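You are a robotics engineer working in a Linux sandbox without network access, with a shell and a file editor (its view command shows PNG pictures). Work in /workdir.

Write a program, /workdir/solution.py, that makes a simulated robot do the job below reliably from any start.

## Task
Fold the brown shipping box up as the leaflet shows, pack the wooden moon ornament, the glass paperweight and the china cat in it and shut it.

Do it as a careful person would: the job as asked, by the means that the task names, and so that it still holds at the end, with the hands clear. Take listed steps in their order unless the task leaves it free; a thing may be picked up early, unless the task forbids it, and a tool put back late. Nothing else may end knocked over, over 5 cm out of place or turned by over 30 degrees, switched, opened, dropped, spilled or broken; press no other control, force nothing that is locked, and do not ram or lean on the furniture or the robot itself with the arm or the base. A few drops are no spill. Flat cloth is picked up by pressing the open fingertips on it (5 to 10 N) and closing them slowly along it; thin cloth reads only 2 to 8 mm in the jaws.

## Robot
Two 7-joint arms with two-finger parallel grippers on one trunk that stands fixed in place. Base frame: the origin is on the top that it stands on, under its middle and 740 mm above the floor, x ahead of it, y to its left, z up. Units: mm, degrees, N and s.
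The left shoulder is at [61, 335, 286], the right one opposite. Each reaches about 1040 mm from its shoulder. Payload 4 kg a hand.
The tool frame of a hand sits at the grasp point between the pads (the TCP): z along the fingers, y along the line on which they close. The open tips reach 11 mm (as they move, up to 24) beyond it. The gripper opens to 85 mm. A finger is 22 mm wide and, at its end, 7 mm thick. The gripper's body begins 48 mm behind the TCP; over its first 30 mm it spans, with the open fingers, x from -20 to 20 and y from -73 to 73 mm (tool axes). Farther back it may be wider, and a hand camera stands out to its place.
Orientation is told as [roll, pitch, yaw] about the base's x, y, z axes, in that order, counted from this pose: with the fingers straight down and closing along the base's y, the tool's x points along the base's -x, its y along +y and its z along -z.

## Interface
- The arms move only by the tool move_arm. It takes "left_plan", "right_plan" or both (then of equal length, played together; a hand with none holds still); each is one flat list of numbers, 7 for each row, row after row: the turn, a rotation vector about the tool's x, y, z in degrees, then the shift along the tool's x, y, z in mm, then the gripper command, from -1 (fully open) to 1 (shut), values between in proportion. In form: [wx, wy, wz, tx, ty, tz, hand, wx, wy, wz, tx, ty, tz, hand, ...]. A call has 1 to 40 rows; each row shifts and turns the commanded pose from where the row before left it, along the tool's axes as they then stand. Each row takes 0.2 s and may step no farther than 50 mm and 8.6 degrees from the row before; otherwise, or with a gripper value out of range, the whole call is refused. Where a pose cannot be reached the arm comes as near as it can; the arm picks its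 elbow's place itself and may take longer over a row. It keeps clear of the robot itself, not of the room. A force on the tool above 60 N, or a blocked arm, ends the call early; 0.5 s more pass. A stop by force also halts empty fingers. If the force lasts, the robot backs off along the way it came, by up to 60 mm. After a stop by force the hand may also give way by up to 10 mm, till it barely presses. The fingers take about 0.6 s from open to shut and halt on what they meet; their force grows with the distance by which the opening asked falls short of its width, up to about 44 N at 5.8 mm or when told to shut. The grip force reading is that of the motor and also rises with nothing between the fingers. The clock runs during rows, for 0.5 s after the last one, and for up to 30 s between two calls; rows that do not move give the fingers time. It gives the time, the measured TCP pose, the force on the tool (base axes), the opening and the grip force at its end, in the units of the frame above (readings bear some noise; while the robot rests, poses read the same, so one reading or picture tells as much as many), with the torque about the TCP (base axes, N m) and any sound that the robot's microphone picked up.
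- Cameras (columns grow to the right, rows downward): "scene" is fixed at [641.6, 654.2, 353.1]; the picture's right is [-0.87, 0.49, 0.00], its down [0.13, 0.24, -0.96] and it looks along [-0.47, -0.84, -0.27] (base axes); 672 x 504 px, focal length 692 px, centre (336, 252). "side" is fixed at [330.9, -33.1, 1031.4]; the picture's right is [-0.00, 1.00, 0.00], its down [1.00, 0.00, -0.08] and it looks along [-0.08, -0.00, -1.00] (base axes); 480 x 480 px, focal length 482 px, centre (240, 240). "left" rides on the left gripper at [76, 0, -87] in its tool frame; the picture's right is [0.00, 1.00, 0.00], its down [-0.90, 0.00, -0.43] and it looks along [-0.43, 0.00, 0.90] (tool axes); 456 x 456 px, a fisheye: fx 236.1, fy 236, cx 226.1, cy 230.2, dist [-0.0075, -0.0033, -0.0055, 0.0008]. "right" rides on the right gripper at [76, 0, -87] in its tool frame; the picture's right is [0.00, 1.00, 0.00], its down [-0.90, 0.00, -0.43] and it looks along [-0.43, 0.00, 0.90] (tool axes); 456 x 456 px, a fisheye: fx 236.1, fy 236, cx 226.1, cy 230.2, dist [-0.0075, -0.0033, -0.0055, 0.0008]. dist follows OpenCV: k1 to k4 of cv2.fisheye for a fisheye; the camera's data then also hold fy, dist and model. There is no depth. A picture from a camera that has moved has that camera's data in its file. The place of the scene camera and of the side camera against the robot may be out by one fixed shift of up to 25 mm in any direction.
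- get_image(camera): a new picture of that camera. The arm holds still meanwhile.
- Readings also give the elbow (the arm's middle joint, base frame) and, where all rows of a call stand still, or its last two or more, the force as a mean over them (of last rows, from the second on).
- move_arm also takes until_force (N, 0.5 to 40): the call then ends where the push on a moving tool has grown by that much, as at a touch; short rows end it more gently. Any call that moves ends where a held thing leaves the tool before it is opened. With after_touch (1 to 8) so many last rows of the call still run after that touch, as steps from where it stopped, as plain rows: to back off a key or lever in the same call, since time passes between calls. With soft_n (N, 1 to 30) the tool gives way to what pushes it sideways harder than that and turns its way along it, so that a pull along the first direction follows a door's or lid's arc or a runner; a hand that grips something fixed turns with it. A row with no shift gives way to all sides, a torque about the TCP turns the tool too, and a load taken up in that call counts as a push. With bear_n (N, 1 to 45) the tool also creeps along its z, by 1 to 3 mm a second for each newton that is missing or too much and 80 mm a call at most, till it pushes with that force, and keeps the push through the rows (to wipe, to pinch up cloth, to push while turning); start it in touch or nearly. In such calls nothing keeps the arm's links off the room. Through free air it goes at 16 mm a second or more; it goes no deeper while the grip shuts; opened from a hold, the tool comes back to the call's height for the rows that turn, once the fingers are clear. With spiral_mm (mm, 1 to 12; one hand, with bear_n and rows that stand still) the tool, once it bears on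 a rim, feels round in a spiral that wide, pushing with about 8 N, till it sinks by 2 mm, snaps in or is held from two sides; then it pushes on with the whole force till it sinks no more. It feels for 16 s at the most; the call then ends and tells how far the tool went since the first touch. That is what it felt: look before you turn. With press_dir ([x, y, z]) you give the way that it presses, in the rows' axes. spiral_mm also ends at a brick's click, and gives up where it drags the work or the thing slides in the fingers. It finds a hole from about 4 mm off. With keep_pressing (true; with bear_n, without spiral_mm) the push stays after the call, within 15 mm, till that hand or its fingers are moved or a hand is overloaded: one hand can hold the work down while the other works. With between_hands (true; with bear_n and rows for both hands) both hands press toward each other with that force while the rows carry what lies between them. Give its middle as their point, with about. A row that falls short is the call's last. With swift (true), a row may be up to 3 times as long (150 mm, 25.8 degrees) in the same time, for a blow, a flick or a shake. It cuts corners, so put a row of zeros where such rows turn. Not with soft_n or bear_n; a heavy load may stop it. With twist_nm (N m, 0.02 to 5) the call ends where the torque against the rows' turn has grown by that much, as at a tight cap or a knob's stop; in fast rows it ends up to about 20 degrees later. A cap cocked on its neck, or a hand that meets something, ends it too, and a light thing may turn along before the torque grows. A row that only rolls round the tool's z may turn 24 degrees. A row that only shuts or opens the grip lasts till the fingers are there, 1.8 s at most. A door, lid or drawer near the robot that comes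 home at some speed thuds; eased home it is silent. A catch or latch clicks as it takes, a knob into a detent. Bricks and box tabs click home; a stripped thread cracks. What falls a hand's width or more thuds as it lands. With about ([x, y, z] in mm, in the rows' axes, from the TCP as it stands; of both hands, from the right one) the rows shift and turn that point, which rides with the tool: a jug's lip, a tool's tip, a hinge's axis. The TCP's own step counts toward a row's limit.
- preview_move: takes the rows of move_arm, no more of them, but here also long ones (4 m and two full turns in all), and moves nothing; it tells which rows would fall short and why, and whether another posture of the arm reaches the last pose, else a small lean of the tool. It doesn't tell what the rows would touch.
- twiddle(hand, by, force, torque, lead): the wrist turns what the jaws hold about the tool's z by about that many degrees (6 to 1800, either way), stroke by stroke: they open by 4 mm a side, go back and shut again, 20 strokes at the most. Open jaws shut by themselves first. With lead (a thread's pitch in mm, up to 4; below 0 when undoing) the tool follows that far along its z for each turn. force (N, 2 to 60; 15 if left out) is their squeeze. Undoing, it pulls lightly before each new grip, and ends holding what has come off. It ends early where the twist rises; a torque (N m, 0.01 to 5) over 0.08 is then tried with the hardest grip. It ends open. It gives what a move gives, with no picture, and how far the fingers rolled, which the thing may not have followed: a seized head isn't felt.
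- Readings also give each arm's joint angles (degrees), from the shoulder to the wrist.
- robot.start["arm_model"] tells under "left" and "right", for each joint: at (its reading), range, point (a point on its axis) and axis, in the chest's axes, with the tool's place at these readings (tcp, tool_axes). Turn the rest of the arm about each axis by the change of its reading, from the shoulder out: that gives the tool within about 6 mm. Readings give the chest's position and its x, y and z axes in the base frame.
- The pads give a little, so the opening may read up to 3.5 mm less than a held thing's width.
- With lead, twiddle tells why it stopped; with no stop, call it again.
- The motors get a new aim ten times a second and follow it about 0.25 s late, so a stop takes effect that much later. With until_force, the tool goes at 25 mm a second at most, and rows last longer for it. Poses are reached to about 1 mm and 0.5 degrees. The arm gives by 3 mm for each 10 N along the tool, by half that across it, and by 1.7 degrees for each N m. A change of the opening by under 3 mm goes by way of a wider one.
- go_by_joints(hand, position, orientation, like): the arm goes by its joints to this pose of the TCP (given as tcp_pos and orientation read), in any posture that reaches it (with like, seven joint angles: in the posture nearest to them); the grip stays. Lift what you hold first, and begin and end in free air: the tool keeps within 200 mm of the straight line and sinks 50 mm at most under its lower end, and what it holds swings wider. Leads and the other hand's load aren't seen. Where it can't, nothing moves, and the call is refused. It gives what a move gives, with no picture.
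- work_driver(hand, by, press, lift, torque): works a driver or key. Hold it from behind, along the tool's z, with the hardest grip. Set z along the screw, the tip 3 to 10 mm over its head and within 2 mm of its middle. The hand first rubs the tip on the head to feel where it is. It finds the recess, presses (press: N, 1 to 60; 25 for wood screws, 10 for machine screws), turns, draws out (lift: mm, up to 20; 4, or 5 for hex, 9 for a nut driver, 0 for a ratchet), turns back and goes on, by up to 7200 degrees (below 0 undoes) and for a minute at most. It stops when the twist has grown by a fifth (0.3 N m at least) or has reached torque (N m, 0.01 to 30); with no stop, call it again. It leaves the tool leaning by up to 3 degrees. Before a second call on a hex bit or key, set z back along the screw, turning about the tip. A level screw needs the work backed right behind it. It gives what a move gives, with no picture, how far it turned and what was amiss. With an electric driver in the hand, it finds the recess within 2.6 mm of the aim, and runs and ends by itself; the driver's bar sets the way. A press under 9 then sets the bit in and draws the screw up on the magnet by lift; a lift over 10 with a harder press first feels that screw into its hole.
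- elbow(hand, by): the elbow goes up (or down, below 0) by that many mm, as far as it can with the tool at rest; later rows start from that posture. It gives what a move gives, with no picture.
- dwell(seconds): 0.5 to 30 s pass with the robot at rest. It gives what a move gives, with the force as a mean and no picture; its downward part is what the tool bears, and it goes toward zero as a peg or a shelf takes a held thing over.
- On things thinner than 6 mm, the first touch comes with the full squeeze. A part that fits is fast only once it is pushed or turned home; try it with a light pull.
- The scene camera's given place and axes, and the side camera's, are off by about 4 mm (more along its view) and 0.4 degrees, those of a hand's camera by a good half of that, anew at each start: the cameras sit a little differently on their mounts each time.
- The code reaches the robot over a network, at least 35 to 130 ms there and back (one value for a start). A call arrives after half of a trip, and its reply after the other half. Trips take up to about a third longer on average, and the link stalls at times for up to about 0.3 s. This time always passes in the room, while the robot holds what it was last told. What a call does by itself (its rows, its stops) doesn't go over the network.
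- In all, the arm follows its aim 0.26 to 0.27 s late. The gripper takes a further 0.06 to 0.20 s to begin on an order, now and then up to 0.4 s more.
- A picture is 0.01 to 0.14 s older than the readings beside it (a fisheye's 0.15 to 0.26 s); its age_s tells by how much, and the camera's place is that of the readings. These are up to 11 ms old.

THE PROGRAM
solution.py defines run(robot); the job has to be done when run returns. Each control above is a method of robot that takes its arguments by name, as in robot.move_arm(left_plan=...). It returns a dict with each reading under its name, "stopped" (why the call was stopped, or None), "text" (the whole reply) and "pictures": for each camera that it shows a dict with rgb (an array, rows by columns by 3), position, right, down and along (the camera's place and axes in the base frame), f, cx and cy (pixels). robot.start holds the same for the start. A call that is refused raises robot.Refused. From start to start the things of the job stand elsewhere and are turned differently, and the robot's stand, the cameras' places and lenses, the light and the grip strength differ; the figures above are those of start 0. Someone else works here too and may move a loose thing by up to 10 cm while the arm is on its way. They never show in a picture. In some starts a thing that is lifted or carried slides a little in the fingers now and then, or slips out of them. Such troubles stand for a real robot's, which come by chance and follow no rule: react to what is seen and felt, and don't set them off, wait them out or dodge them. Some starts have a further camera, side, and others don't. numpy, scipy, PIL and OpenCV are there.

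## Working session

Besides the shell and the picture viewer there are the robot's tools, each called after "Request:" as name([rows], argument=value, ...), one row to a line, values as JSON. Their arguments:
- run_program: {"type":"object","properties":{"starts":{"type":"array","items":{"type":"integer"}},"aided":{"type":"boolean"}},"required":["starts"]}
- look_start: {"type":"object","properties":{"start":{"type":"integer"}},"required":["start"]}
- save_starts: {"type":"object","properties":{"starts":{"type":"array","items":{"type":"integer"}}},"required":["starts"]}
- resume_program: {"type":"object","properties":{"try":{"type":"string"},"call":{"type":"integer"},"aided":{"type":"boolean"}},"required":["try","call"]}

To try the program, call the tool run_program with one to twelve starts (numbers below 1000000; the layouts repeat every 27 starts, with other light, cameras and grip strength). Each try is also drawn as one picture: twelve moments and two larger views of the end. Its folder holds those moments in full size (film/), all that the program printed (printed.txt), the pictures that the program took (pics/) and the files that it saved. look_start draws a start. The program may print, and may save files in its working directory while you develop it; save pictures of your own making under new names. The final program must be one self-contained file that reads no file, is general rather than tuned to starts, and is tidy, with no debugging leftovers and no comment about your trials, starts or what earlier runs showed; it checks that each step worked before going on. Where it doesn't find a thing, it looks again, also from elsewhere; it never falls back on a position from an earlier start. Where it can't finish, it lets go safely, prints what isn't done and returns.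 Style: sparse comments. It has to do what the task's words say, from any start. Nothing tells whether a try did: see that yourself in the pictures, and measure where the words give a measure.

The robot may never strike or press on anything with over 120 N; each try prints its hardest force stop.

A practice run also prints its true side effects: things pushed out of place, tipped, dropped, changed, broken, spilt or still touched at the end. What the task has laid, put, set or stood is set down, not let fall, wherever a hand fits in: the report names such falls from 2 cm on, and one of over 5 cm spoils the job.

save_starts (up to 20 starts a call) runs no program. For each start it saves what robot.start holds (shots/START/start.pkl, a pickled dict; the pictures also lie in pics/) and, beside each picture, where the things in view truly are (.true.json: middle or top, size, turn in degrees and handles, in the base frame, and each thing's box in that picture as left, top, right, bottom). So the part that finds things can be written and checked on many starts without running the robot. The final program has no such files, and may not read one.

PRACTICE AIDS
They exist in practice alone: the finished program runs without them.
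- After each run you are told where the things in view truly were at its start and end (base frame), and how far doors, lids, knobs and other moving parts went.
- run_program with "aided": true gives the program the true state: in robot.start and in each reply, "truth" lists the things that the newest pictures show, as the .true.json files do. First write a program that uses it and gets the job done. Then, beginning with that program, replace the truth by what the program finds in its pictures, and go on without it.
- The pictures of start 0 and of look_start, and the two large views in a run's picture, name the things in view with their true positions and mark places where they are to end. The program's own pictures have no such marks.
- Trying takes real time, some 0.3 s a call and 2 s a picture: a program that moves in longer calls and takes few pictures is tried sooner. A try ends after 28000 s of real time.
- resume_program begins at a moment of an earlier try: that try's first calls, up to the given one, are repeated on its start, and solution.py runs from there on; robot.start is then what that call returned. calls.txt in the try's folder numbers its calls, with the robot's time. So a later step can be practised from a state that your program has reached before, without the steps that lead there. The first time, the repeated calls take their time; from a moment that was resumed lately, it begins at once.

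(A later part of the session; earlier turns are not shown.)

```bash
cd /workdir && cat src/h_job.py src/e_robot.py
```

```text
class Slide(Step):
    """Slides the box through these places: by a standing wall, or else by pressing on the flat blank."""

    def __init__(self, box, places):
        self.box, self.places = box, places
        walls = {(s * (99 + 35 * cosd(box.angles['side' + tag])), y): abs(y) / 30 for s, tag in ((1, '+'), (-1, '-'))
                 for y in (0, 35, -35) if 68 < box.angles['side' + tag] < 112}
        if box.angles['inner'] > 80:
            walls |= {(x, -73): abs(x) / 40 for x in (0, 50, -50)}
        self.pinch, self.gap = bool(walls), 28 if walls else WIDE
        ways = styles(spot=walls or {(0, 0): .5, (0, 50): 0, (0, -50): 1, (0, 190): 3},
                      turn=any_yaw(180 if walls else 90), lean=tilts(15, 30, 42))
        self.work = Role(ways, self.path, gap=self.gap, with_box=False, bears=not walls)

    def poses(self, way, places):
        yaw = way.turn + 90 * (self.pinch and way.spot[1] != -73)
        z, end = (30 + abs(way.lean) / 7, TIP) if self.pinch else (3 + abs(way.lean) / 5.5, OPEN_TIP)
        pose = reach_to((*way.spot, z), yaw, toward(yaw, way.lean), end=end)
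        return [Frame(*place).pose(pose) for place in places]

    def path(self, way):
        poses = self.poses(way, [*self.places[:-1:2], self.places[-1]])
        return [raised_to(poses[0], HOVER), *poses, raised_to(poses[-1], HOVER)]

    def motion(self, job, arm, way):
        start, *path = self.poses(way, [job.box.place, *self.places[1:]])
        if self.pinch:
            job.move(arm, raised_to(start, 62), step=25, rest=1)
            if job.move(arm, start, step=5, until_force=5):
                raise Trouble('a finger came down on the wall')
            job.grip(arm, 0)
            if arm.gap > 1:
                job.move(arm, *path, step=15, spin=5.1)
                job.box = job.box.moved(self.places[-1])
            job.grip(arm, self.gap)
        else:
            job.touch(arm, start)
            job.press(arm, 7)
            job.press(arm, 7, between(arm.aim, [shifted(arm.aim, pose[0] - start[0]) for pose in path], 15))
            job.box = job.box.moved((*self.places[-1, :2], job.box.yaw))


# The job

class Job(Hands):
    """Keeps track of the room, the box and the ornaments, and sees the steps through."""

    def __init__(self, robot):
        super().__init__(robot)
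        self.room, self.box, self.outlook, self.ornaments, self.views = Room(), None, None, ornaments(), []

    def note(self, *a, **k):
        pass

    def travel(self, goals):
        """Takes the hands to these poses by free ways, parking them first if they are in each other's way."""
        legs = [(arm, pose) for arm, pose in goals.items() if norm(pose[0] - arm.aim[0]) + norm(twist(pose[1], arm.aim[1])) > 2]
        if not legs:
            return
        idle = [arm for arm in self.arms.values() if not arm.pressing and not arm.carrying]
        asides = [[(arm, spot)] for arm in idle for spot in parking(arm.side)]
        asides += [[(arm, parking(arm.side)[k]) for arm in arms] for k in (1, 0, 2) for arms in (idle, idle[::-1])]
        orders = [legs, legs[::-1]][:len(legs)] + [aside + sorted(goals.items(), key=lambda leg: leg[0] is aside[0][0]) for aside in asides if aside]
        for order in orders:
            paths = self.routes(order, len(goals) == 2)
            if paths and self.follow(paths):
                for arm in goals:
                    self.raise_elbow(arm)
                return
        raise Trouble('there is no free way for the hands')

    def routes(self, legs, paired):
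        """The paths for these moves, one after another. Hands that are meant to work together may end up close."""
        poses, spheres = {arm: arm.aim for arm in self.arms.values()}, {arm: arm.spheres() for arm in self.arms.values()}
        card, paths = self.box.raised() if self.box else (), []
        for k, (arm, pose) in enumerate(legs, 1):
            gap, other = arm.gap if arm.carrying else max(arm.opening, arm.gap), spheres[self.arms[-arm.side]]
            margin, *there = self.room.margin(arm.side, *pose, gap)
            if margin < LEAST - 6 or arms_apart(*there, *other) < (LEAST - 6 if paired and k == len(legs) else 12):
                return None
            paths.append((arm, route(arm.side, poses[arm], pose, gap, self.room, card, other, arm.carrying)))
            if not paths[-1][1]:
                return None
            poses[arm], spheres[arm] = pose, there
        return paths

    def follow(self, paths):
        """Plays the paths, two of them at once where the arms stay well apart. Returns whether they could be followed."""
        if len(paths) == 2 and paths[0][0] is not paths[1][0]:
            count = max(len(path) for _, path in paths)
            spheres = [arm_at(arm.side, *stacked(path + path[-1:] * (count - len(path))), max(arm.gap, arm.opening))[:2] for arm, path in paths]
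            if arms_apart(*spheres[0], *spheres[1]).min() > 18 and self.reaches(dict(paths)):
                self.play(dict(paths))
                return True
        for k, (arm, path) in enumerate(paths):
            if not self.reaches({arm: path}):
                for each in self.arms.values():
                    self.raise_elbow(each)
                if not self.reaches({arm: path}):
                    return False
            self.play({arm: between(arm.aim, path)}, rest=2 * (k == len(paths) - 1))
        return True

    def clear_of(self, arm, poses):
        """A parking place for the other hand that leaves this arm free at these poses."""
        rated = PARKED[-arm.side].rate(-arm.side, None, self.room, self.arms[-arm.side])
        gaps = arms_apart(rated.centres, rated.radii, *arm_at(arm.side, *stacked(poses), WIDE)[:2]).min(1)
        return parking(-arm.side)[(np.minimum(rated.margins, gaps - 20) - rated.costs).argmax()]

    def hold(self, arm, pose, force):
        """Presses the box down and sees where that has left it."""
        if abs(self.touch(arm, self.box.pose(pose), above=12) - 1) > 8:
            raise Trouble('the holding hand met something unexpected')
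        self.press(arm, force)
        if self.locate(self.look()) > 25:
            raise Trouble('the box has shifted')

    def put_down(self, arm):
        """Lowers whatever a hand still holds till it stands, and opens."""
        if arm.carrying and arm.gap > 25:
            self.move(arm, shifted(arm.aim, (2 - tip_of(arm.aim)[2]) * UP), step=5, until_force=3)
        arm.carrying = False
        self.grip(arm, max(60, min(arm.gap + 14, WIDE)))

    def views_from(self, arm, pose):
        if self.room.margin(arm.side, *pose, arm.gap)[0] > 25:
            try:
                self.travel({arm: pose})
            except Trouble:
                return
            yield self.look(arm)

    def survey(self):
        """Finds the blank and the ornaments, learns the cameras' mounts from the blank and maps the room."""
        for arm in self.arms.values():
            arm.opening = 0
        self.play({arm: between(arm.aim, [raised_to(arm.aim, 330)]) for arm in self.arms.values()})
        views, match = [], 0
        for k, (x, y, yaw) in enumerate(((370, 200, 0), (330, 150, -90), (300, 110, -170), (430, 150, -130), (380, 290, -130))):
            if k < 3 or match < .55:
                self.travel({arm: reach_to((x, y * side, 330), yaw * side) for side, arm in self.arms.items()})
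                views += self.look()
            if k >= 2 and match < .55:
                learn_colours(views[2:])
                match, self.box = find_box(views, Box(0, 0, 0))
        if match < .4:
            raise Trouble('the flat box is nowhere in sight')
        learn_colours(views, self.box)
        self.box = fit_box(views, self.box, {}, calibrate=True)[0]
        self.take_stock(views)
        side = 1 if cosd(self.box.yaw) > 0 else -1
        for x, y, yaw in ((370, 420, -90), (130, 660, 0)):
            views += next(self.views_from(self.arms[side], reach_to((x, y * side, 330), yaw * side)), [])
        self.box = fit_box(views, self.box, {}, calibrate=True, reaches=(5, 4))[0]
        self.take_stock(views)

    def take_stock(self, views):
        for ornament in self.ornaments:
            match, place = find_ornament(views, ornament, self.box, self.off_the_card)
            ornament.place = fit_ornament(views, ornament, place)[1] if match > .25 else None
        self.room.map(views, self.box, [ornament.place.origin for ornament in self.ornaments if ornament.place])

    def off_the_card(self, points):
        return np.abs((self.box.local(points)[..., :2] - (0, 65)) / (130, 230)).max(-1) > 1

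    def update_room(self, but=None):
        self.room.set_loose([ornament.place.origin for ornament in self.ornaments
                             if ornament.place and not ornament.packed and ornament is not but])

    def sight(self, ornament, views):
        """Updates an ornament's place from views that should show it; it may have been moved or dropped."""
        last = ornament.place
        share, ornament.place = fit_ornament(views, ornament, last)
        if share < .55:
            match, place = find_ornament(views, ornament, self.box, lambda points: norm(points - last.origin) < 170)
            share, ornament.place = fit_ornament(views, ornament, place) if match > .2 else (0, None)
        self.note('sight', name=ornament.name, share=share, place=ornament.place)
        if share < .4:
            ornament.place = None
        return ornament.place

    def search(self, ornament):
        side = 1 if cosd(self.box.yaw) > 0 else -1
        arm = self.arms[side]
        for x, y, yaw in ((330, 150, -90), (300, 110, -170), (370, 420, -90), (130, 660, 0), (370, 420, 170)):
            for views in self.views_from(arm, reach_to((x, y * side, 330), yaw * side)):
                match, place = find_ornament(views, ornament, self.box)
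                if match > .4:
                    ornament.place = fit_ornament(views, ornament, place)[1]
                    return ornament.place
        raise Trouble(f'the {ornament.name} is nowhere in sight')

    def locate(self, views, far=False):
        """Fits the box to new views. Returns how far it is from where it was thought to be."""
        before, self.views = self.box, views
        loose = {name: 5 for name, angle in before.angles.items() if abs(angle) > 3}
        box, share = fit_box(views, before, loose)
        if share < .5 or far:
            other, better = fit_box(views, find_box(views, before, before.yaw + np.arange(-36, 37, 3))[1], loose)
            box, share = (other, better) if better > share + .05 else (box, share)
        self.note('locate', box=box, share=share)
        if share < .25:
            raise Trouble('the box is not where it was')
        self.box = box
        return norm((box.place - before.place) * (1, 1, 2))

    def choose(self, options):
        """Which of these sets of crease angles the last views agree with best. The box takes it on."""
        scores = [sum(view.agreement(self.box.folded(angles)) for view in self.views)
                  - sum(abs(angle - self.box.angles[name]) for name, angle in angles.items()) for angles in options]
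        self.note('choose', scores=np.array(scores) - max(scores))
        self.box = self.box.folded(options[np.argmax(scores)])
        self.locate(self.views)
        return np.argmax(scores)

    def measure(self, panel, angles):
        self.choose([{panel: angle} for angle in (self.box.angles[panel], *angles)])
        return self.box.angles[panel]

    def begin(self, plan, work, help, opening):
        """Brings the hands to where their courses start. Returns whether the arms can follow these."""
        worker, helper = self.arms[plan.side], self.arms[-plan.side]
        courses = {helper: help or [parking(-plan.side)[plan.help.spot]], worker: work}
        worker.opening, helper.opening = opening, 0
        self.travel({arm: course[0] for arm, course in courses.items()})
        if self.locate(self.look()) > 15:
            raise Trouble('the box was moved')
        return self.reaches({arm: between(arm.aim, course) for arm, course in courses.items()})

    def lift_hands(self, first):
        """Lifts one hand after the other, slanting away from the other arm if that is in the way."""
        for side, slant in product((first, -first), (0, 45)):
            arm = self.arms[side]
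            if arm.pressing or tip_of(arm.aim)[2] < HOVER - 15:
                away = unit((arm.aim[0] - self.arms[-side].aim[0]) * (1, 1, 0))
                with suppress(Trouble):
                    self.lift(arm, HOVER, slant * away)

    def slide_toward(self, place):
        """Slides the box as far toward a place as one hand can take it in one go."""
        way = Slides(self.box, self.room).way_to(place)
        counts = () if way is None else sorted({max(2, round(len(way) * share)) for share in (1, .8, .6, .4, .2, 0)}, reverse=True)
        legs = [Slide(self.box, way[:count]) for count in counts]
        for wanted in (8, LEAST):
            for slide in legs:
                plan = arrange(slide, self.box, self.room, self.arms)
                if plan.margin > wanted and self.begin(plan, slide.path(plan.work), [], slide.gap):
                    self.note('slide', place=place, stop=slide.places[-1], plan=plan)
                    slide.motion(self, self.arms[plan.side], plan.work)
                    self.lift(self.arms[plan.side], HOVER + 50)
                    self.locate(self.look(), far=True)
                    return True
        return False

    def spare_spot(self, ornament):
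        """A free spot within easy reach, as far from the middle of the table as it needs to be."""
        spots = vec(*product(range(int(self.room.rear) + 70, int(self.room.front) - 70, 30), range(-720, 721, 30), [8]))
        self.update_room(ornament)
        free = np.minimum(self.room.distance(spots), cKDTree(self.box.cloud()).query(spots)[0])
        reach = np.max([self.room.margin(side, *stacked([reach_to(spot, yaw) for spot in spots]), WIDE)[0]
                        for side in self.arms for yaw in (-90, 0, 90, 180)], 0)
        self.update_room()
        value = np.minimum(norm(spots - (200, 0, 0)), 520) - norm(spots - ornament.place.origin) / 5
        return spots[(value + 10 * (np.minimum(free, 65) + np.minimum(reach, AMPLE))).argmax(), :2]

    def take_measure(self, groups, limit):
        """Where the box can slide, and the least room that the steps will lack if the best is made of that."""
        if not self.outlook:
            for step in sum(groups, []):
                step.consider(self)
            self.outlook = Outlook(self.room)
        slides = Slides(self.box, self.room)
        cells = np.bincount(cell_of(slides.places[slides.lengths < np.inf]), minlength=len(PLACES)) > 0
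        return slides, self.outlook.lack(groups, cells, limit)

    def clear_the_way(self, groups):
        """Sets the ornaments aside if they stand where the folding needs the room."""
        near = [thing for thing in self.ornaments if thing.place and norm(thing.place.origin - 200 * X) < 440]
        if near and self.take_measure(groups, 2)[1] >= 2:
            for thing in sorted(near, key=lambda thing: -norm(thing.place.origin)):
                self.persist(lambda: SetAside(thing, self.spare_spot(thing)).attempt(self), f'setting the {thing.name} aside', 3)

    def make_room(self, groups):
        """Picks the next step, sliding the box to a better place first if it needs one."""
        def here():
            return min((self.outlook.lack_from(groups, step, self.box.place, limit), -self.outlook.prospect(step, self.box.place), k)
                       for k, step in enumerate(groups[0]))

        slides, least = self.take_measure(groups, 4 * Outlook.HOPELESS)
        limit = least + 40
        options = self.outlook.targets(groups, slides, limit)[:4] if here()[0] > least + 5 else []
        self.note('options', step=groups[0][0].name, least=least, now=here()[0], best=options[:1])
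        for place, lack in options:
            count = 0
            while here()[0] > lack + 2.5 and count < 7 and self.slide_toward(place):
                count += 1
                if norm(offset(self.box.place, place) * slides.free * (1, 1, 2)) < 6:
                    break
            if count:
                break
        return groups[0][here()[2]]

    def persist(self, attempt, name, tries):
        """Repeats an attempt till it has worked, looking again after any trouble."""
        for _ in range(tries):
            try:
                if attempt():
                    return True
            except Trouble as trouble:
                print(f'Before {name}: {trouble}.')
                self.recover()
        return False

    def advance(self, groups):
        """One go at one of the next steps, which is taken off the list if it has worked."""
        step = self.make_room(groups)
        if not step.attempt(self):
            return False
        groups[0].remove(step)
        if not groups[0]:
            groups.pop(0)
        return True

    def work_through(self, groups):
        self.clear_the_way(groups)
        while groups:
            if not self.persist(lambda: self.advance(groups), groups[0][0].name, 5):
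                raise Trouble('repeated tries failed')

    def withdraw(self):
        for arm in self.arms.values():
            if arm.carrying or arm.gap > arm.opening + 1:
                self.put_down(arm)
        self.lift_hands(1 if self.arms[-1].pressing else -1)
        self.travel({arm: reach_to((330, 170 * side, 330), -100 * side) for side, arm in self.arms.items()})

    def recover(self):
        try:
            self.withdraw()
            self.locate(self.look(), far=True)
        except Trouble as trouble:
            print(f'While looking again: {trouble}.')


def run(robot):
    job, groups = Job(robot), None
    try:
        job.survey()
        groups = all_steps(job.ornaments)
        job.work_through(groups)
        print('The box is folded, packed and shut.')
    except Trouble as trouble:
        left = ', '.join(step.name for group in groups for step in group) if groups else 'the whole job'
        print(f'Stopped, as {trouble}. Not done: {left}.')
    try:
        job.withdraw()
    except Trouble as trouble:
        print(f'The hands could not be drawn back, as {trouble}.')
# Moving and feeling

def shortfalls(reply):
    """The rows that a reply says fall short, and by how much (a degree counts as 2 mm)."""
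    found = re.findall(r'row (\d+):.*?short by ([\d.]+) mm and ([\d.]+) degrees', reply['text'])
    return [(int(row), max(float(mm), 2 * float(degrees))) for row, mm, degrees in found]


class Arm:
    """One arm's readings, and the pose and opening that it was last told."""

    def __init__(self, name, side, reply):
        self.name, self.side, self.camera = name, side, Camera()
        self.read(reply)
        self.aim, self.opening = self.pose, min(self.gap, WIDE)
        self.pressing = self.carrying = False

    def read(self, reply):
        def reading(key):
            return np.array(reply[f'{self.name}_{key}'], float)

        axes = Rotation.from_euler('xyz', reading('orientation'), degrees=True).as_matrix() * (-1, 1, -1)
        self.pose, self.elbow, self.gap = (reading('tcp_pos'), axes), reading('elbow'), float(reading('finger_gap'))
        self.force = reading('mean force' if f'{self.name}_mean force' in reply else 'contact_force')

    @property
    def lag(self):
        return self.pose[0] - self.aim[0]

    def spheres(self):
        return arm_at(self.side, *self.pose, self.gap, self.elbow)[:2]

    def rows(self, path):
        rows = []
        for (p, axes), (q, turned) in zip([self.aim] + path, path):
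            rows += [*twist(axes, turned), *(axes.T @ (q - p)), 1 - 2 * self.opening / WIDE]
        return [float(value) for value in rows]


class Hands:
    """The robot's controls, in terms of poses in the base frame."""

    def __init__(self, robot):
        self.robot, self.clicks = robot, 0
        self.arms = {1: Arm('left', 1, robot.start), -1: Arm('right', -1, robot.start)}

    def call(self, control, **arguments):
        try:
            reply = getattr(self.robot, control)(**arguments)
        except self.robot.Refused as refusal:
            raise Trouble(f'a call was refused ({refusal})') from refusal
        if 'left_tcp_pos' in reply:
            for arm in self.arms.values():
                arm.read(reply)
        self.clicks += sum(line.count('click') for line in reply['text'].split('\n') if line.startswith('heard'))
        return reply

    def play(self, paths, rest=2, **options):
        """Plays the arms' paths together. Returns whether a touch that was asked for ended them."""
        count = max(map(len, paths.values())) + rest
        paths = {arm: path + path[-1:] * (count - len(path)) for arm, path in paths.items()}
        reply = self.call('move_arm', **{arm.name + '_plan': arm.rows(path[:40]) for arm, path in paths.items()}, **options)
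        stop, short = reply['stopped'], shortfalls(reply)
        for arm, path in paths.items():
            arm.aim = arm.pose if stop or short else path[:40][-1]
        if stop and 'changed by as much' in stop:
            return True
        if stop and ('held thing left' not in stop or any(arm.carrying for arm in paths)):
            raise Trouble(stop)
        if any(miss > 12 for _, miss in short):
            raise Trouble('a pose was out of reach')
        done = int(re.search(r'row (\d+)', stop)[1]) if stop else min((row for row, _ in short), default=40)
        return done < count and self.play({arm: between(arm.aim, path[done:]) for arm, path in paths.items()}, 0, **options)

    def move(self, arm, *poses, step=45, spin=8, **options):
        return self.play({arm: between(arm.aim, poses, step, spin)}, **options)

    def dwell(self, seconds):
        self.call('dwell', seconds=seconds)

    def grip(self, arm, opening):
        arm.opening = opening
        self.play({arm: [arm.aim]}, rest=3)

    def touch(self, arm, pose, above=9, below=7, force=3):
        """Lowers the hand onto what is expected at pose. Returns how far above that it touched."""
        self.move(arm, shifted(pose, (above + 14) * UP), shifted(pose, above * UP), step=30, rest=1)
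        if not self.move(arm, shifted(pose, -below * UP), step=3, until_force=force):
            raise Trouble('the hand felt nothing where it should have')
        return arm.pose[0][2] - pose[0][2]

    def press(self, arm, force, path=None):
        """Bears down, along a path if one is given, and keeps the push."""
        arm.pressing = True
        self.play({arm: path or [arm.aim] * 2}, bear_n=force, keep_pressing=True,
                  press_dir=[float(value) for value in -arm.aim[1][2]])

    def lift(self, arm, height, aside=0):
        if arm.pressing:
            self.move(arm, shifted(arm.aim, 40 * UP), step=20)
            arm.aim, arm.pressing = arm.pose, False
        if tip_of(arm.aim)[2] < height - 1:
            self.move(arm, shifted(raised_to(arm.aim, height), aside), step=35)

    def reaches(self, paths):
        """Whether the robot's own check lets the arms follow these paths."""
        count = max(map(len, paths.values()))
        picks = np.linspace(0, count - 1, min(count, 40)).round().astype(int)
        plans = {arm.name + '_plan': arm.rows([path[min(k, len(path) - 1)] for k in picks]) for arm, path in paths.items()}
        return all(miss < 8 for _, miss in shortfalls(self.call('preview_move', **plans)))

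    def raise_elbow(self, arm):
        top = elbow_of(arm_at(arm.side, *arm.pose, 0)[0])
        if norm(top - arm.elbow) > 60 and top[2] - arm.elbow[2] > 6:
            self.call('elbow', hand=arm.name, by=min(200, top[2] - arm.elbow[2] + 10))
            arm.aim = arm.pose

    def look(self, *arms):
        views = []
        for arm in arms or self.arms.values():
            picture = self.call('get_image', camera=arm.name)['pictures'][arm.name]
            own, other = (np.column_stack(self.arms[side].spheres()) for side in (arm.side, -arm.side))
            views.append(View(picture, arm.camera, np.vstack([TRUNK, other, own[[0, 5, -3, -2, -1]]])))
        return views
```

```bash
cd /workdir && cat src/f_plan.py
```

```text
# Planning

AMPLE, FAIR, LEAST = 20, 6, -9
BEYOND_FINGERS = np.r_[2:5, 7:17]
CELL = vec(20, 20, 10)
GRID = np.stack(np.meshgrid(np.arange(-60., 481, 20), np.arange(-520., 521, 20), np.arange(0., 360, 10), indexing='ij'), -1)
PLACES, MOVES = GRID.reshape(-1, 3), np.r_[np.diag(CELL), -np.diag(CELL)]


def cell_of(places):
    index = np.rint((places - PLACES[0]) / CELL).astype(int)
    return np.ravel_multi_index(np.moveaxis(index, -1, 0), GRID.shape[:3], mode=('clip', 'clip', 'wrap'))


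def on_grid(place):
    return (PLACES[0, :2] <= place[:2]).all() and (place[:2] <= PLACES[-1, :2]).all()


def styles(**choices):
    """All combinations of the choices, each of which maps its values to what they cost."""
    return [SimpleNamespace(**dict(zip(choices, values)), cost=sum(choices[key][v] for key, v in zip(choices, values)))
            for values in product(*choices.values())]


def leans(*sizes):
    return {(0, 0): 0} | {tuple(toward(angle, size)): size * size / 200 for size in sizes for angle in range(0, 360, 45)}


def tilts(*sizes):
    return {0: 0} | {sign * size: size * size / 90 for size in sizes for sign in (1, -1)}


def any_yaw(spacing):
    return dict.fromkeys(range(0, 360, spacing), 0)


class Role:
    """The ways that one hand may take its part in a step, each as key poses in the box's frame."""

    def __init__(self, ways, path, card=(), gap=0, with_box=True, bears=False):
        p, axes = stacked([stacked(path(way)) for way in ways])
        centres, radii = hand_at(p, axes, gap)
        near = np.arange(len(radii)) if bears else BEYOND_FINGERS
        clear = np.full(len(ways), 99.)
        if len(card):
            clear = (cKDTree(card).query(centres[..., near, :])[0] - radii[near]).min((1, 2)) + 16
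        keep = np.flatnonzero(clear > min(22 if bears else 14, clear.max() - 4))
        self.ways, self.p, self.axes = [ways[k] for k in keep], p[keep], axes[keep]
        self.gap, self.with_box, self.bears, self.limits = gap, with_box, bears, {1: AMPLE, -1: AMPLE}
        self.costs = np.array([way.cost for way in self.ways]) + np.maximum(AMPLE - clear[keep], 0) / 4

    def rate(self, side, box, room, arm=None):
        """Each way's margin, cost and spheres with this arm."""
        p, axes = (box.point(self.p), box.axes @ self.axes) if self.with_box else (self.p, self.axes)
        margins, centres, radii = room.margin(side, p, axes, self.gap)
        costs = self.costs
        if self.bears:
            margins = np.minimum(margins, room.on_table(tip_of((p, axes))[..., 0]) - 20)
        if arm:
            costs = costs + norm(p[:, 0] - arm.aim[0]) / 300 + np.linalg.norm(axes[:, 0] - arm.aim[1], axis=(1, 2)) / 3
        return SimpleNamespace(margins=np.minimum(margins.min(1), self.limits[side]), costs=costs, centres=centres, radii=radii)


def parking(side):
    return [reach_to((x, side * y, 330), side * yaw) for x, y, yaw in
            ((370, 200, -60), (340, 290, -45), (370, 420, -45), (130, 660, 0), (470, 260, -90))]


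PARKED = {side: Role(styles(spot=dict(enumerate([0, 0, 1, 2, 2]))), lambda way: [parking(side)[way.spot]], with_box=False)
          for side in (1, -1)}


def arrange(step, box, room, arms=None):
    """The best choice of arms and ways for a step with the box where it is."""
    best = SimpleNamespace(score=-999, margin=-999)
    for side in (1, -1):
        work = step.work.rate(side, box, room, arms and arms[side])
        if (work.margins - work.costs).max() < max(best.score, -45):
            best.score = max(best.score, min(-45, work.margins.max()) - 20)
            continue
        role = step.help or PARKED[-side]
        helper = role.rate(-side, box, room, arms and arms[-side])
        margins = np.minimum(np.minimum(work.margins[:, None], helper.margins), step.hands_apart)
        costs = work.costs[:, None] + helper.costs
        order = np.argsort(costs - margins, axis=None)[:96]
        for batch in np.array_split(order, max(1, len(order) // 8)):
            w, h = np.unravel_index(batch, costs.shape)
            if (margins - costs)[w[0], h[0]] <= best.score:
                break
            gaps = arms_apart(work.centres[w][:, :, None], work.radii, helper.centres[h][:, None], helper.radii).min((1, 2))
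            least = np.minimum(margins[w, h], gaps)
            k = (least - costs[w, h]).argmax()
            if least[k] - costs[w[k], h[k]] > best.score:
                best = SimpleNamespace(score=least[k] - costs[w[k], h[k]], margin=least[k], side=side,
                                       work=step.work.ways[w[k]], help=role.ways[h[k]])
    return best


def at_places(points, places):
    return np.swapaxes((places * (1, 1, 0))[..., None] + np.tensordot(turn(UP, places[:, 2]), points, (-1, -1)), 1, 2)


def offset(a, b):
    """From place a to place b, turning the short way round."""
    change = b - a
    return np.concatenate([change[..., :2], wrap(change[..., 2:])], -1)


def setting(step, box, room):
    """How much room the card itself has for a step, and how well the table bears it."""
    clear = room.distance(box.point(step.swept)).min(initial=99) + 8
    return min(clear, room.on_table(box.point(step.footing)[:, 0]).min())


def leeway(patches, places, room, gaps=None):
    """How much room these parts of the card have with the box at each of these places. Flat card passes under the trunk."""
    if gaps is None:
        gaps = 2 * room.on_table(at_places(vec((0, 0, 0), (0, 70, 0)), places)[..., 0]).min(1) - 140
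    for patch in patches:
        standing = patch[:, 2] > 8
        for points, field in (patch[~standing][::2], room.from_things), (patch[standing][::2], room.distance):
            hopeful = np.flatnonzero(gaps > -20)
            for part in np.array_split(hopeful, len(hopeful) // 8000 + 1) if len(points) and len(hopeful) else ():
                gaps[part] = np.minimum(gaps[part], field(at_places(points, places[part])).min(1))
    return gaps


class Slides:
    """The places to which the box can slide, and the ways there. Only by a standing wall can it be turned."""

    def __init__(self, box, room):
        self.box, self.patches, self.free = box, box.moved((0, 0, 0)).patches(), vec(1, 1, len(box.raised()) > 0)
        places = np.vstack([box.place, PLACES if self.free[2] else PLACES[PLACES[:, 2] == 0] + box.yaw * UP])
        gaps = leeway(self.patches, places, room)
        self.gap = gaps[0]
        keep = self.enough(places, gaps)
        self.places, self.tree = places[keep], cKDTree(self.cells(places[keep]), boxsize=(360, 360, 36))
        links = self.tree.sparse_distance_matrix(self.tree, 1.8, output_type='coo_matrix')
        links.data = (links.data + .01) * (1 + np.maximum(24 - gaps[keep][links.col], 0) / 12)
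        self.lengths, self.previous = dijkstra(links, indices=0, return_predecessors=True)

    @staticmethod
    def cells(places):
        return (places / CELL + 360) % (360, 360, 36)

    def enough(self, places, gaps):
        return gaps >= np.minimum(9, self.gap - 2 + 3 * norm(offset(self.box.place, places) / CELL))

    def nearest(self, place):
        return self.tree.query(self.cells(place))[1]

    def way_to(self, place):
        way, k = [self.box.place + (place - self.box.place) * self.free], self.nearest(place)
        while (k := self.previous[k]) > 0:
            way.append(self.places[k])
        way = np.array([self.box.place, *reversed(way)])
        way[:, 2] = np.unwrap(way[:, 2], period=360)
        return way if self.lengths[self.nearest(place)] < np.inf else None


class Outlook:
    """Rates places for the box by the steps to come, so that it isn't folded into a corner that it can't slide out of."""
    GOOD, HOPELESS = 7, 90

    def __init__(self, room):
        self.room, self.scores, self.gaps, self.maps, self.lacks, self.finds = room, {}, {}, {}, {}, []
        self.order = np.random.default_rng(0).permutation(len(PLACES))
        self.floor = leeway(Box(0, 0, 0).patches()[:1], PLACES, room)

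    def prospect(self, step, place):
        key = step, *place
        if key not in self.scores:
            box = Frame(*place)
            margin = setting(step, box, self.room)
            self.scores[key] = margin - 60 if margin < LEAST else min(margin, arrange(step, box, self.room).score)
        return self.scores[key]

    def regions(self, step, groups):
        """Numbers the regions of the grid within which the box can slide once this is done first of the steps to come.

        The second map also numbers the places at their borders.
        """
        others = tuple(other for other in groups[0] if other is not step)
        if (step, others) not in self.maps:
            free = self.floor > 11
            for patch in step.after.folded({name: other.before.angles[name] for other in others for name in other.result}).patches():
                if patch.tobytes() not in self.gaps:
                    self.gaps[patch.tobytes()] = leeway([patch], PLACES, self.room, self.floor.copy())
                free &= self.gaps[patch.tobytes()] > 11
            free = free.reshape(GRID.shape[:3])
            labels, count = ndimage.label(np.dstack([free, free[..., :1]]), np.ones((3, 3, 3)))
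            seams = np.zeros((count + 1, count + 1))
            seams[labels[..., 0], labels[..., -1]] = 1
            labels = connected_components(seams)[1][labels[..., :-1]]
            self.maps[step, others] = labels.ravel(), np.where(free, labels, ndimage.maximum_filter(labels, 3, mode='wrap')).ravel()
        return self.maps[step, others]

    def best(self, step, cells):
        """The best prospect found for a step among these places of the grid, starting from those that suit other steps."""
        found, budget = {}, 120
        for k in [k for k in self.finds[::-1] if cells[k]] + list(self.order[cells[self.order]][:1500]):
            found[k] = self.prospect(step, PLACES[k])
            budget -= 1 if found[k] > LEAST - 60 else .05
            if found[k] >= self.GOOD or budget < 0:
                break
        for seeds in 5, 4, 3, 2, 1, 1, 1:
            if max(found.values()) < self.GOOD:
                tops = PLACES[sorted(found, key=found.get)[-seeds:]]
                found |= {k: self.prospect(step, PLACES[k]) for k in cell_of(tops[:, None] + MOVES).ravel() if cells[k]}
        top = max(found, key=found.get)
        self.finds = [k for k in self.finds if k != top] + [top] * int(found[top] > LEAST)
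        return found[top]

    def want(self, score):
        return max(0, self.GOOD - score, self.GOOD - 2 * score) + self.HOPELESS * (score < LEAST)

    def lack(self, groups, cells, limit):
        """The least room that the steps will lack in all, up to a limit, with the box free to slide among these places."""
        least = limit if groups else 0
        for step in groups[0] if groups else ():
            regions = self.regions(step, groups)[1]
            sizes = np.bincount(regions[cells & (regions > 0)], minlength=1)
            for region in np.argsort(-sizes)[:3]:
                if sizes[region] and least > 1:
                    want = self.want(self.best(step, cells & (regions == region)))
                    if want < least - 1:
                        least = min(least, want + self.lack_after(groups, step, region, least - want))
        return least

    def lack_after(self, groups, step, region, limit):
        others = tuple(other for other in groups[0] if other is not step)
        lack, bound = self.lacks.get((step, others, region), (0, 0))
        if bound <= lack < limit:
            cells = (self.regions(step, groups)[0] == region) & (region > 0)
            lack = self.lack([others] * bool(others) + groups[1:], cells, limit)
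            self.lacks[step, others, region] = lack, limit
        return lack

    def lack_from(self, groups, step, place, limit):
        """What a step lacks at a place and the later ones will then lack, up to a limit."""
        want = self.want(self.prospect(step, place))
        if want < limit:
            want += self.lack_after(groups, step, self.regions(step, groups)[1][cell_of(place)], limit - want)
        return min(want, limit)

    def targets(self, groups, slides, limit):
        """Places and what is lacking from there on, best first: good for one of the next steps, and for many after it."""
        values, lacks = {}, {}

        def rate(places):
            places = np.array([place for place in places if tuple(place) not in values and on_grid(place)]).reshape(-1, 3)
            for place in places[slides.enough(places, leeway(slides.patches, places, self.room))] if len(places) else ():
                length = slides.lengths[slides.nearest(place)]
                if length < np.inf:
                    lacks[tuple(place)] = lack = min(self.lack_from(groups, step, place, limit) for step in groups[0])
                    scores = (score for group in groups for score in sorted((self.prospect(step, place) for step in group), reverse=True))
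                    least = next(scores)
                    values[tuple(place)] = 2 * min(least, 16) - 4 * lack - length
                    while least > 0 and lack < limit:
                        least = min(least, next(scores, 0))
                        values[tuple(place)] += np.clip(least, 0, 14)
            return sorted(values, key=values.get, reverse=True)

        reached = np.flatnonzero(slides.lengths < np.inf)
        order = reached[np.argsort(np.random.default_rng(0).random(len(reached)) * (slides.lengths[reached] + 6))]
        known = [place for (step, *place), score in self.scores.items() if step in groups[0] and score > LEAST]
        known = [slides.box.place + (place - slides.box.place) * slides.free for place in [*known[-150:], *PLACES[self.finds]]]
        ranked = rate([*known, *slides.places[order[:150]]])
        for seeds, size in ((5, 1), (4, 1), (3, 1), (2, 1), (2, .5), (1, .5), (1, .25)):
            ranked = rate([seed + move * slides.free * size for seed in ranked[:seeds] for move in MOVES])
        return [(vec(*place), lacks[place]) for place in ranked]


def as_state(side, pose):
    """A pose as fingertip position, yaw and lean, with the yaw counted the way the wrist can turn."""
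    yaw, lean = yaw_and_lean(pose[1])
    outward = bearing(pose[0] - WRIST * pose[1][:, 2] - SHOULDERS[side])
    return np.r_[tip_of(pose), outward + wrap(yaw - outward), lean]


def as_poses(states):
    axes = down(states[..., 3], states[..., 4:])
    return states[..., :3] - axes @ TIP, axes


def route(side, start, goal, gap, room, card, other, load=False):
    """A free way for one arm, as poses at short steps, or None. A load is kept low."""
    a, b = as_state(side, start), as_state(side, goal)
    floor, tree = min(a[2], b[2]), cKDTree(card) if len(card) else None
    pace = vec(45, 45, 40, 8, 8, 8)

    def rate(ways):
        states = (ways[:, :-1, None] + np.linspace(0, 1, 11)[:, None] * np.diff(ways, axis=1)[:, :, None]).reshape(len(ways), -1, 6)
        p, axes = as_poses(states)
        margins, centres, radii = room.margin(side, p, axes, gap)
        margins = np.minimum(margins, arms_apart(centres, radii, *other))
        if load:
            centres, radii = np.concatenate([p[:, :, None], centres], 2), np.r_[26, radii]
            margins = np.minimum(margins, room.distance(p) - 30)
        if tree:
            margins = np.minimum(margins, (tree.query(centres[:, :, :17], distance_upper_bound=90)[0] - radii[:17]).min(-1))
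        from_ends = [margins[:, k, None] - 1 + norm((states - end) / pace) * 6 for k, end in ((0, a), (-1, b))]
        wanted = np.minimum(np.minimum(*from_ends), 14 if load else 22)
        lack = np.maximum(wanted - margins, 0)
        rows = (np.abs(np.diff(ways, axis=1)) / pace).max(-1).sum(1)
        fit = (margins > np.minimum(wanted, 8) - 4).all(1)
        return rows + 2 * lack.max(1) + 3 * lack.mean(1) + 100 * ~fit + load * states[..., 2].mean(1) / 3, fit

    ways = []
    for height, bulge in product((0, 70, 130, 200, 270, 340), (None, 270, 340, 420)):
        first, last = (np.r_[end[:2], max(end[2], height), end[3:]] for end in (a, b))
        middle = (first + last) / 2
        if bulge:
            headings = [bearing(end[:3] - SHOULDERS[side]) for end in (a, b)]
            middle[:2] = SHOULDERS[side][:2] + toward(np.mean(headings), bulge)
        ways.append([a, first, middle, last, b])
    ways, chance = np.array(ways), np.random.default_rng(0)
    costs, fit = rate(ways)
    for attempt in range(14):
        order = costs.argsort()[:6]
        ways, costs, fit = ways[order], costs[order], fit[order]
        if fit[0] and attempt >= (5 if load else 0):
            break
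        tried = np.repeat(ways, 12, 0)
        tried[:, 1:-1] += chance.normal(size=(len(tried), 3, 6)) * pace * chance.uniform(.1, 1.5, (len(tried), 3, 1)) * (1, 1, 1, 2, .8, .8)
        tried[:, 1:-1, 2], tried[..., 4:] = np.maximum(tried[:, 1:-1, 2], floor), np.clip(tried[..., 4:], -50, 50)
        ways, (costs, fit) = np.vstack([ways, tried]), (np.r_[old, new] for old, new in zip((costs, fit), rate(tried)))
    if not fit[costs.argmin()]:
        return None
    way = ways[costs.argmin()]
    states = [np.linspace(u, v, int((np.abs(v - u) / pace).max()) + 2)[1:] for u, v in zip(way, way[1:]) if norm(v - u) > 1]
    return between(start, list(zip(*as_poses(np.vstack(states))))) if states else [goal]
```

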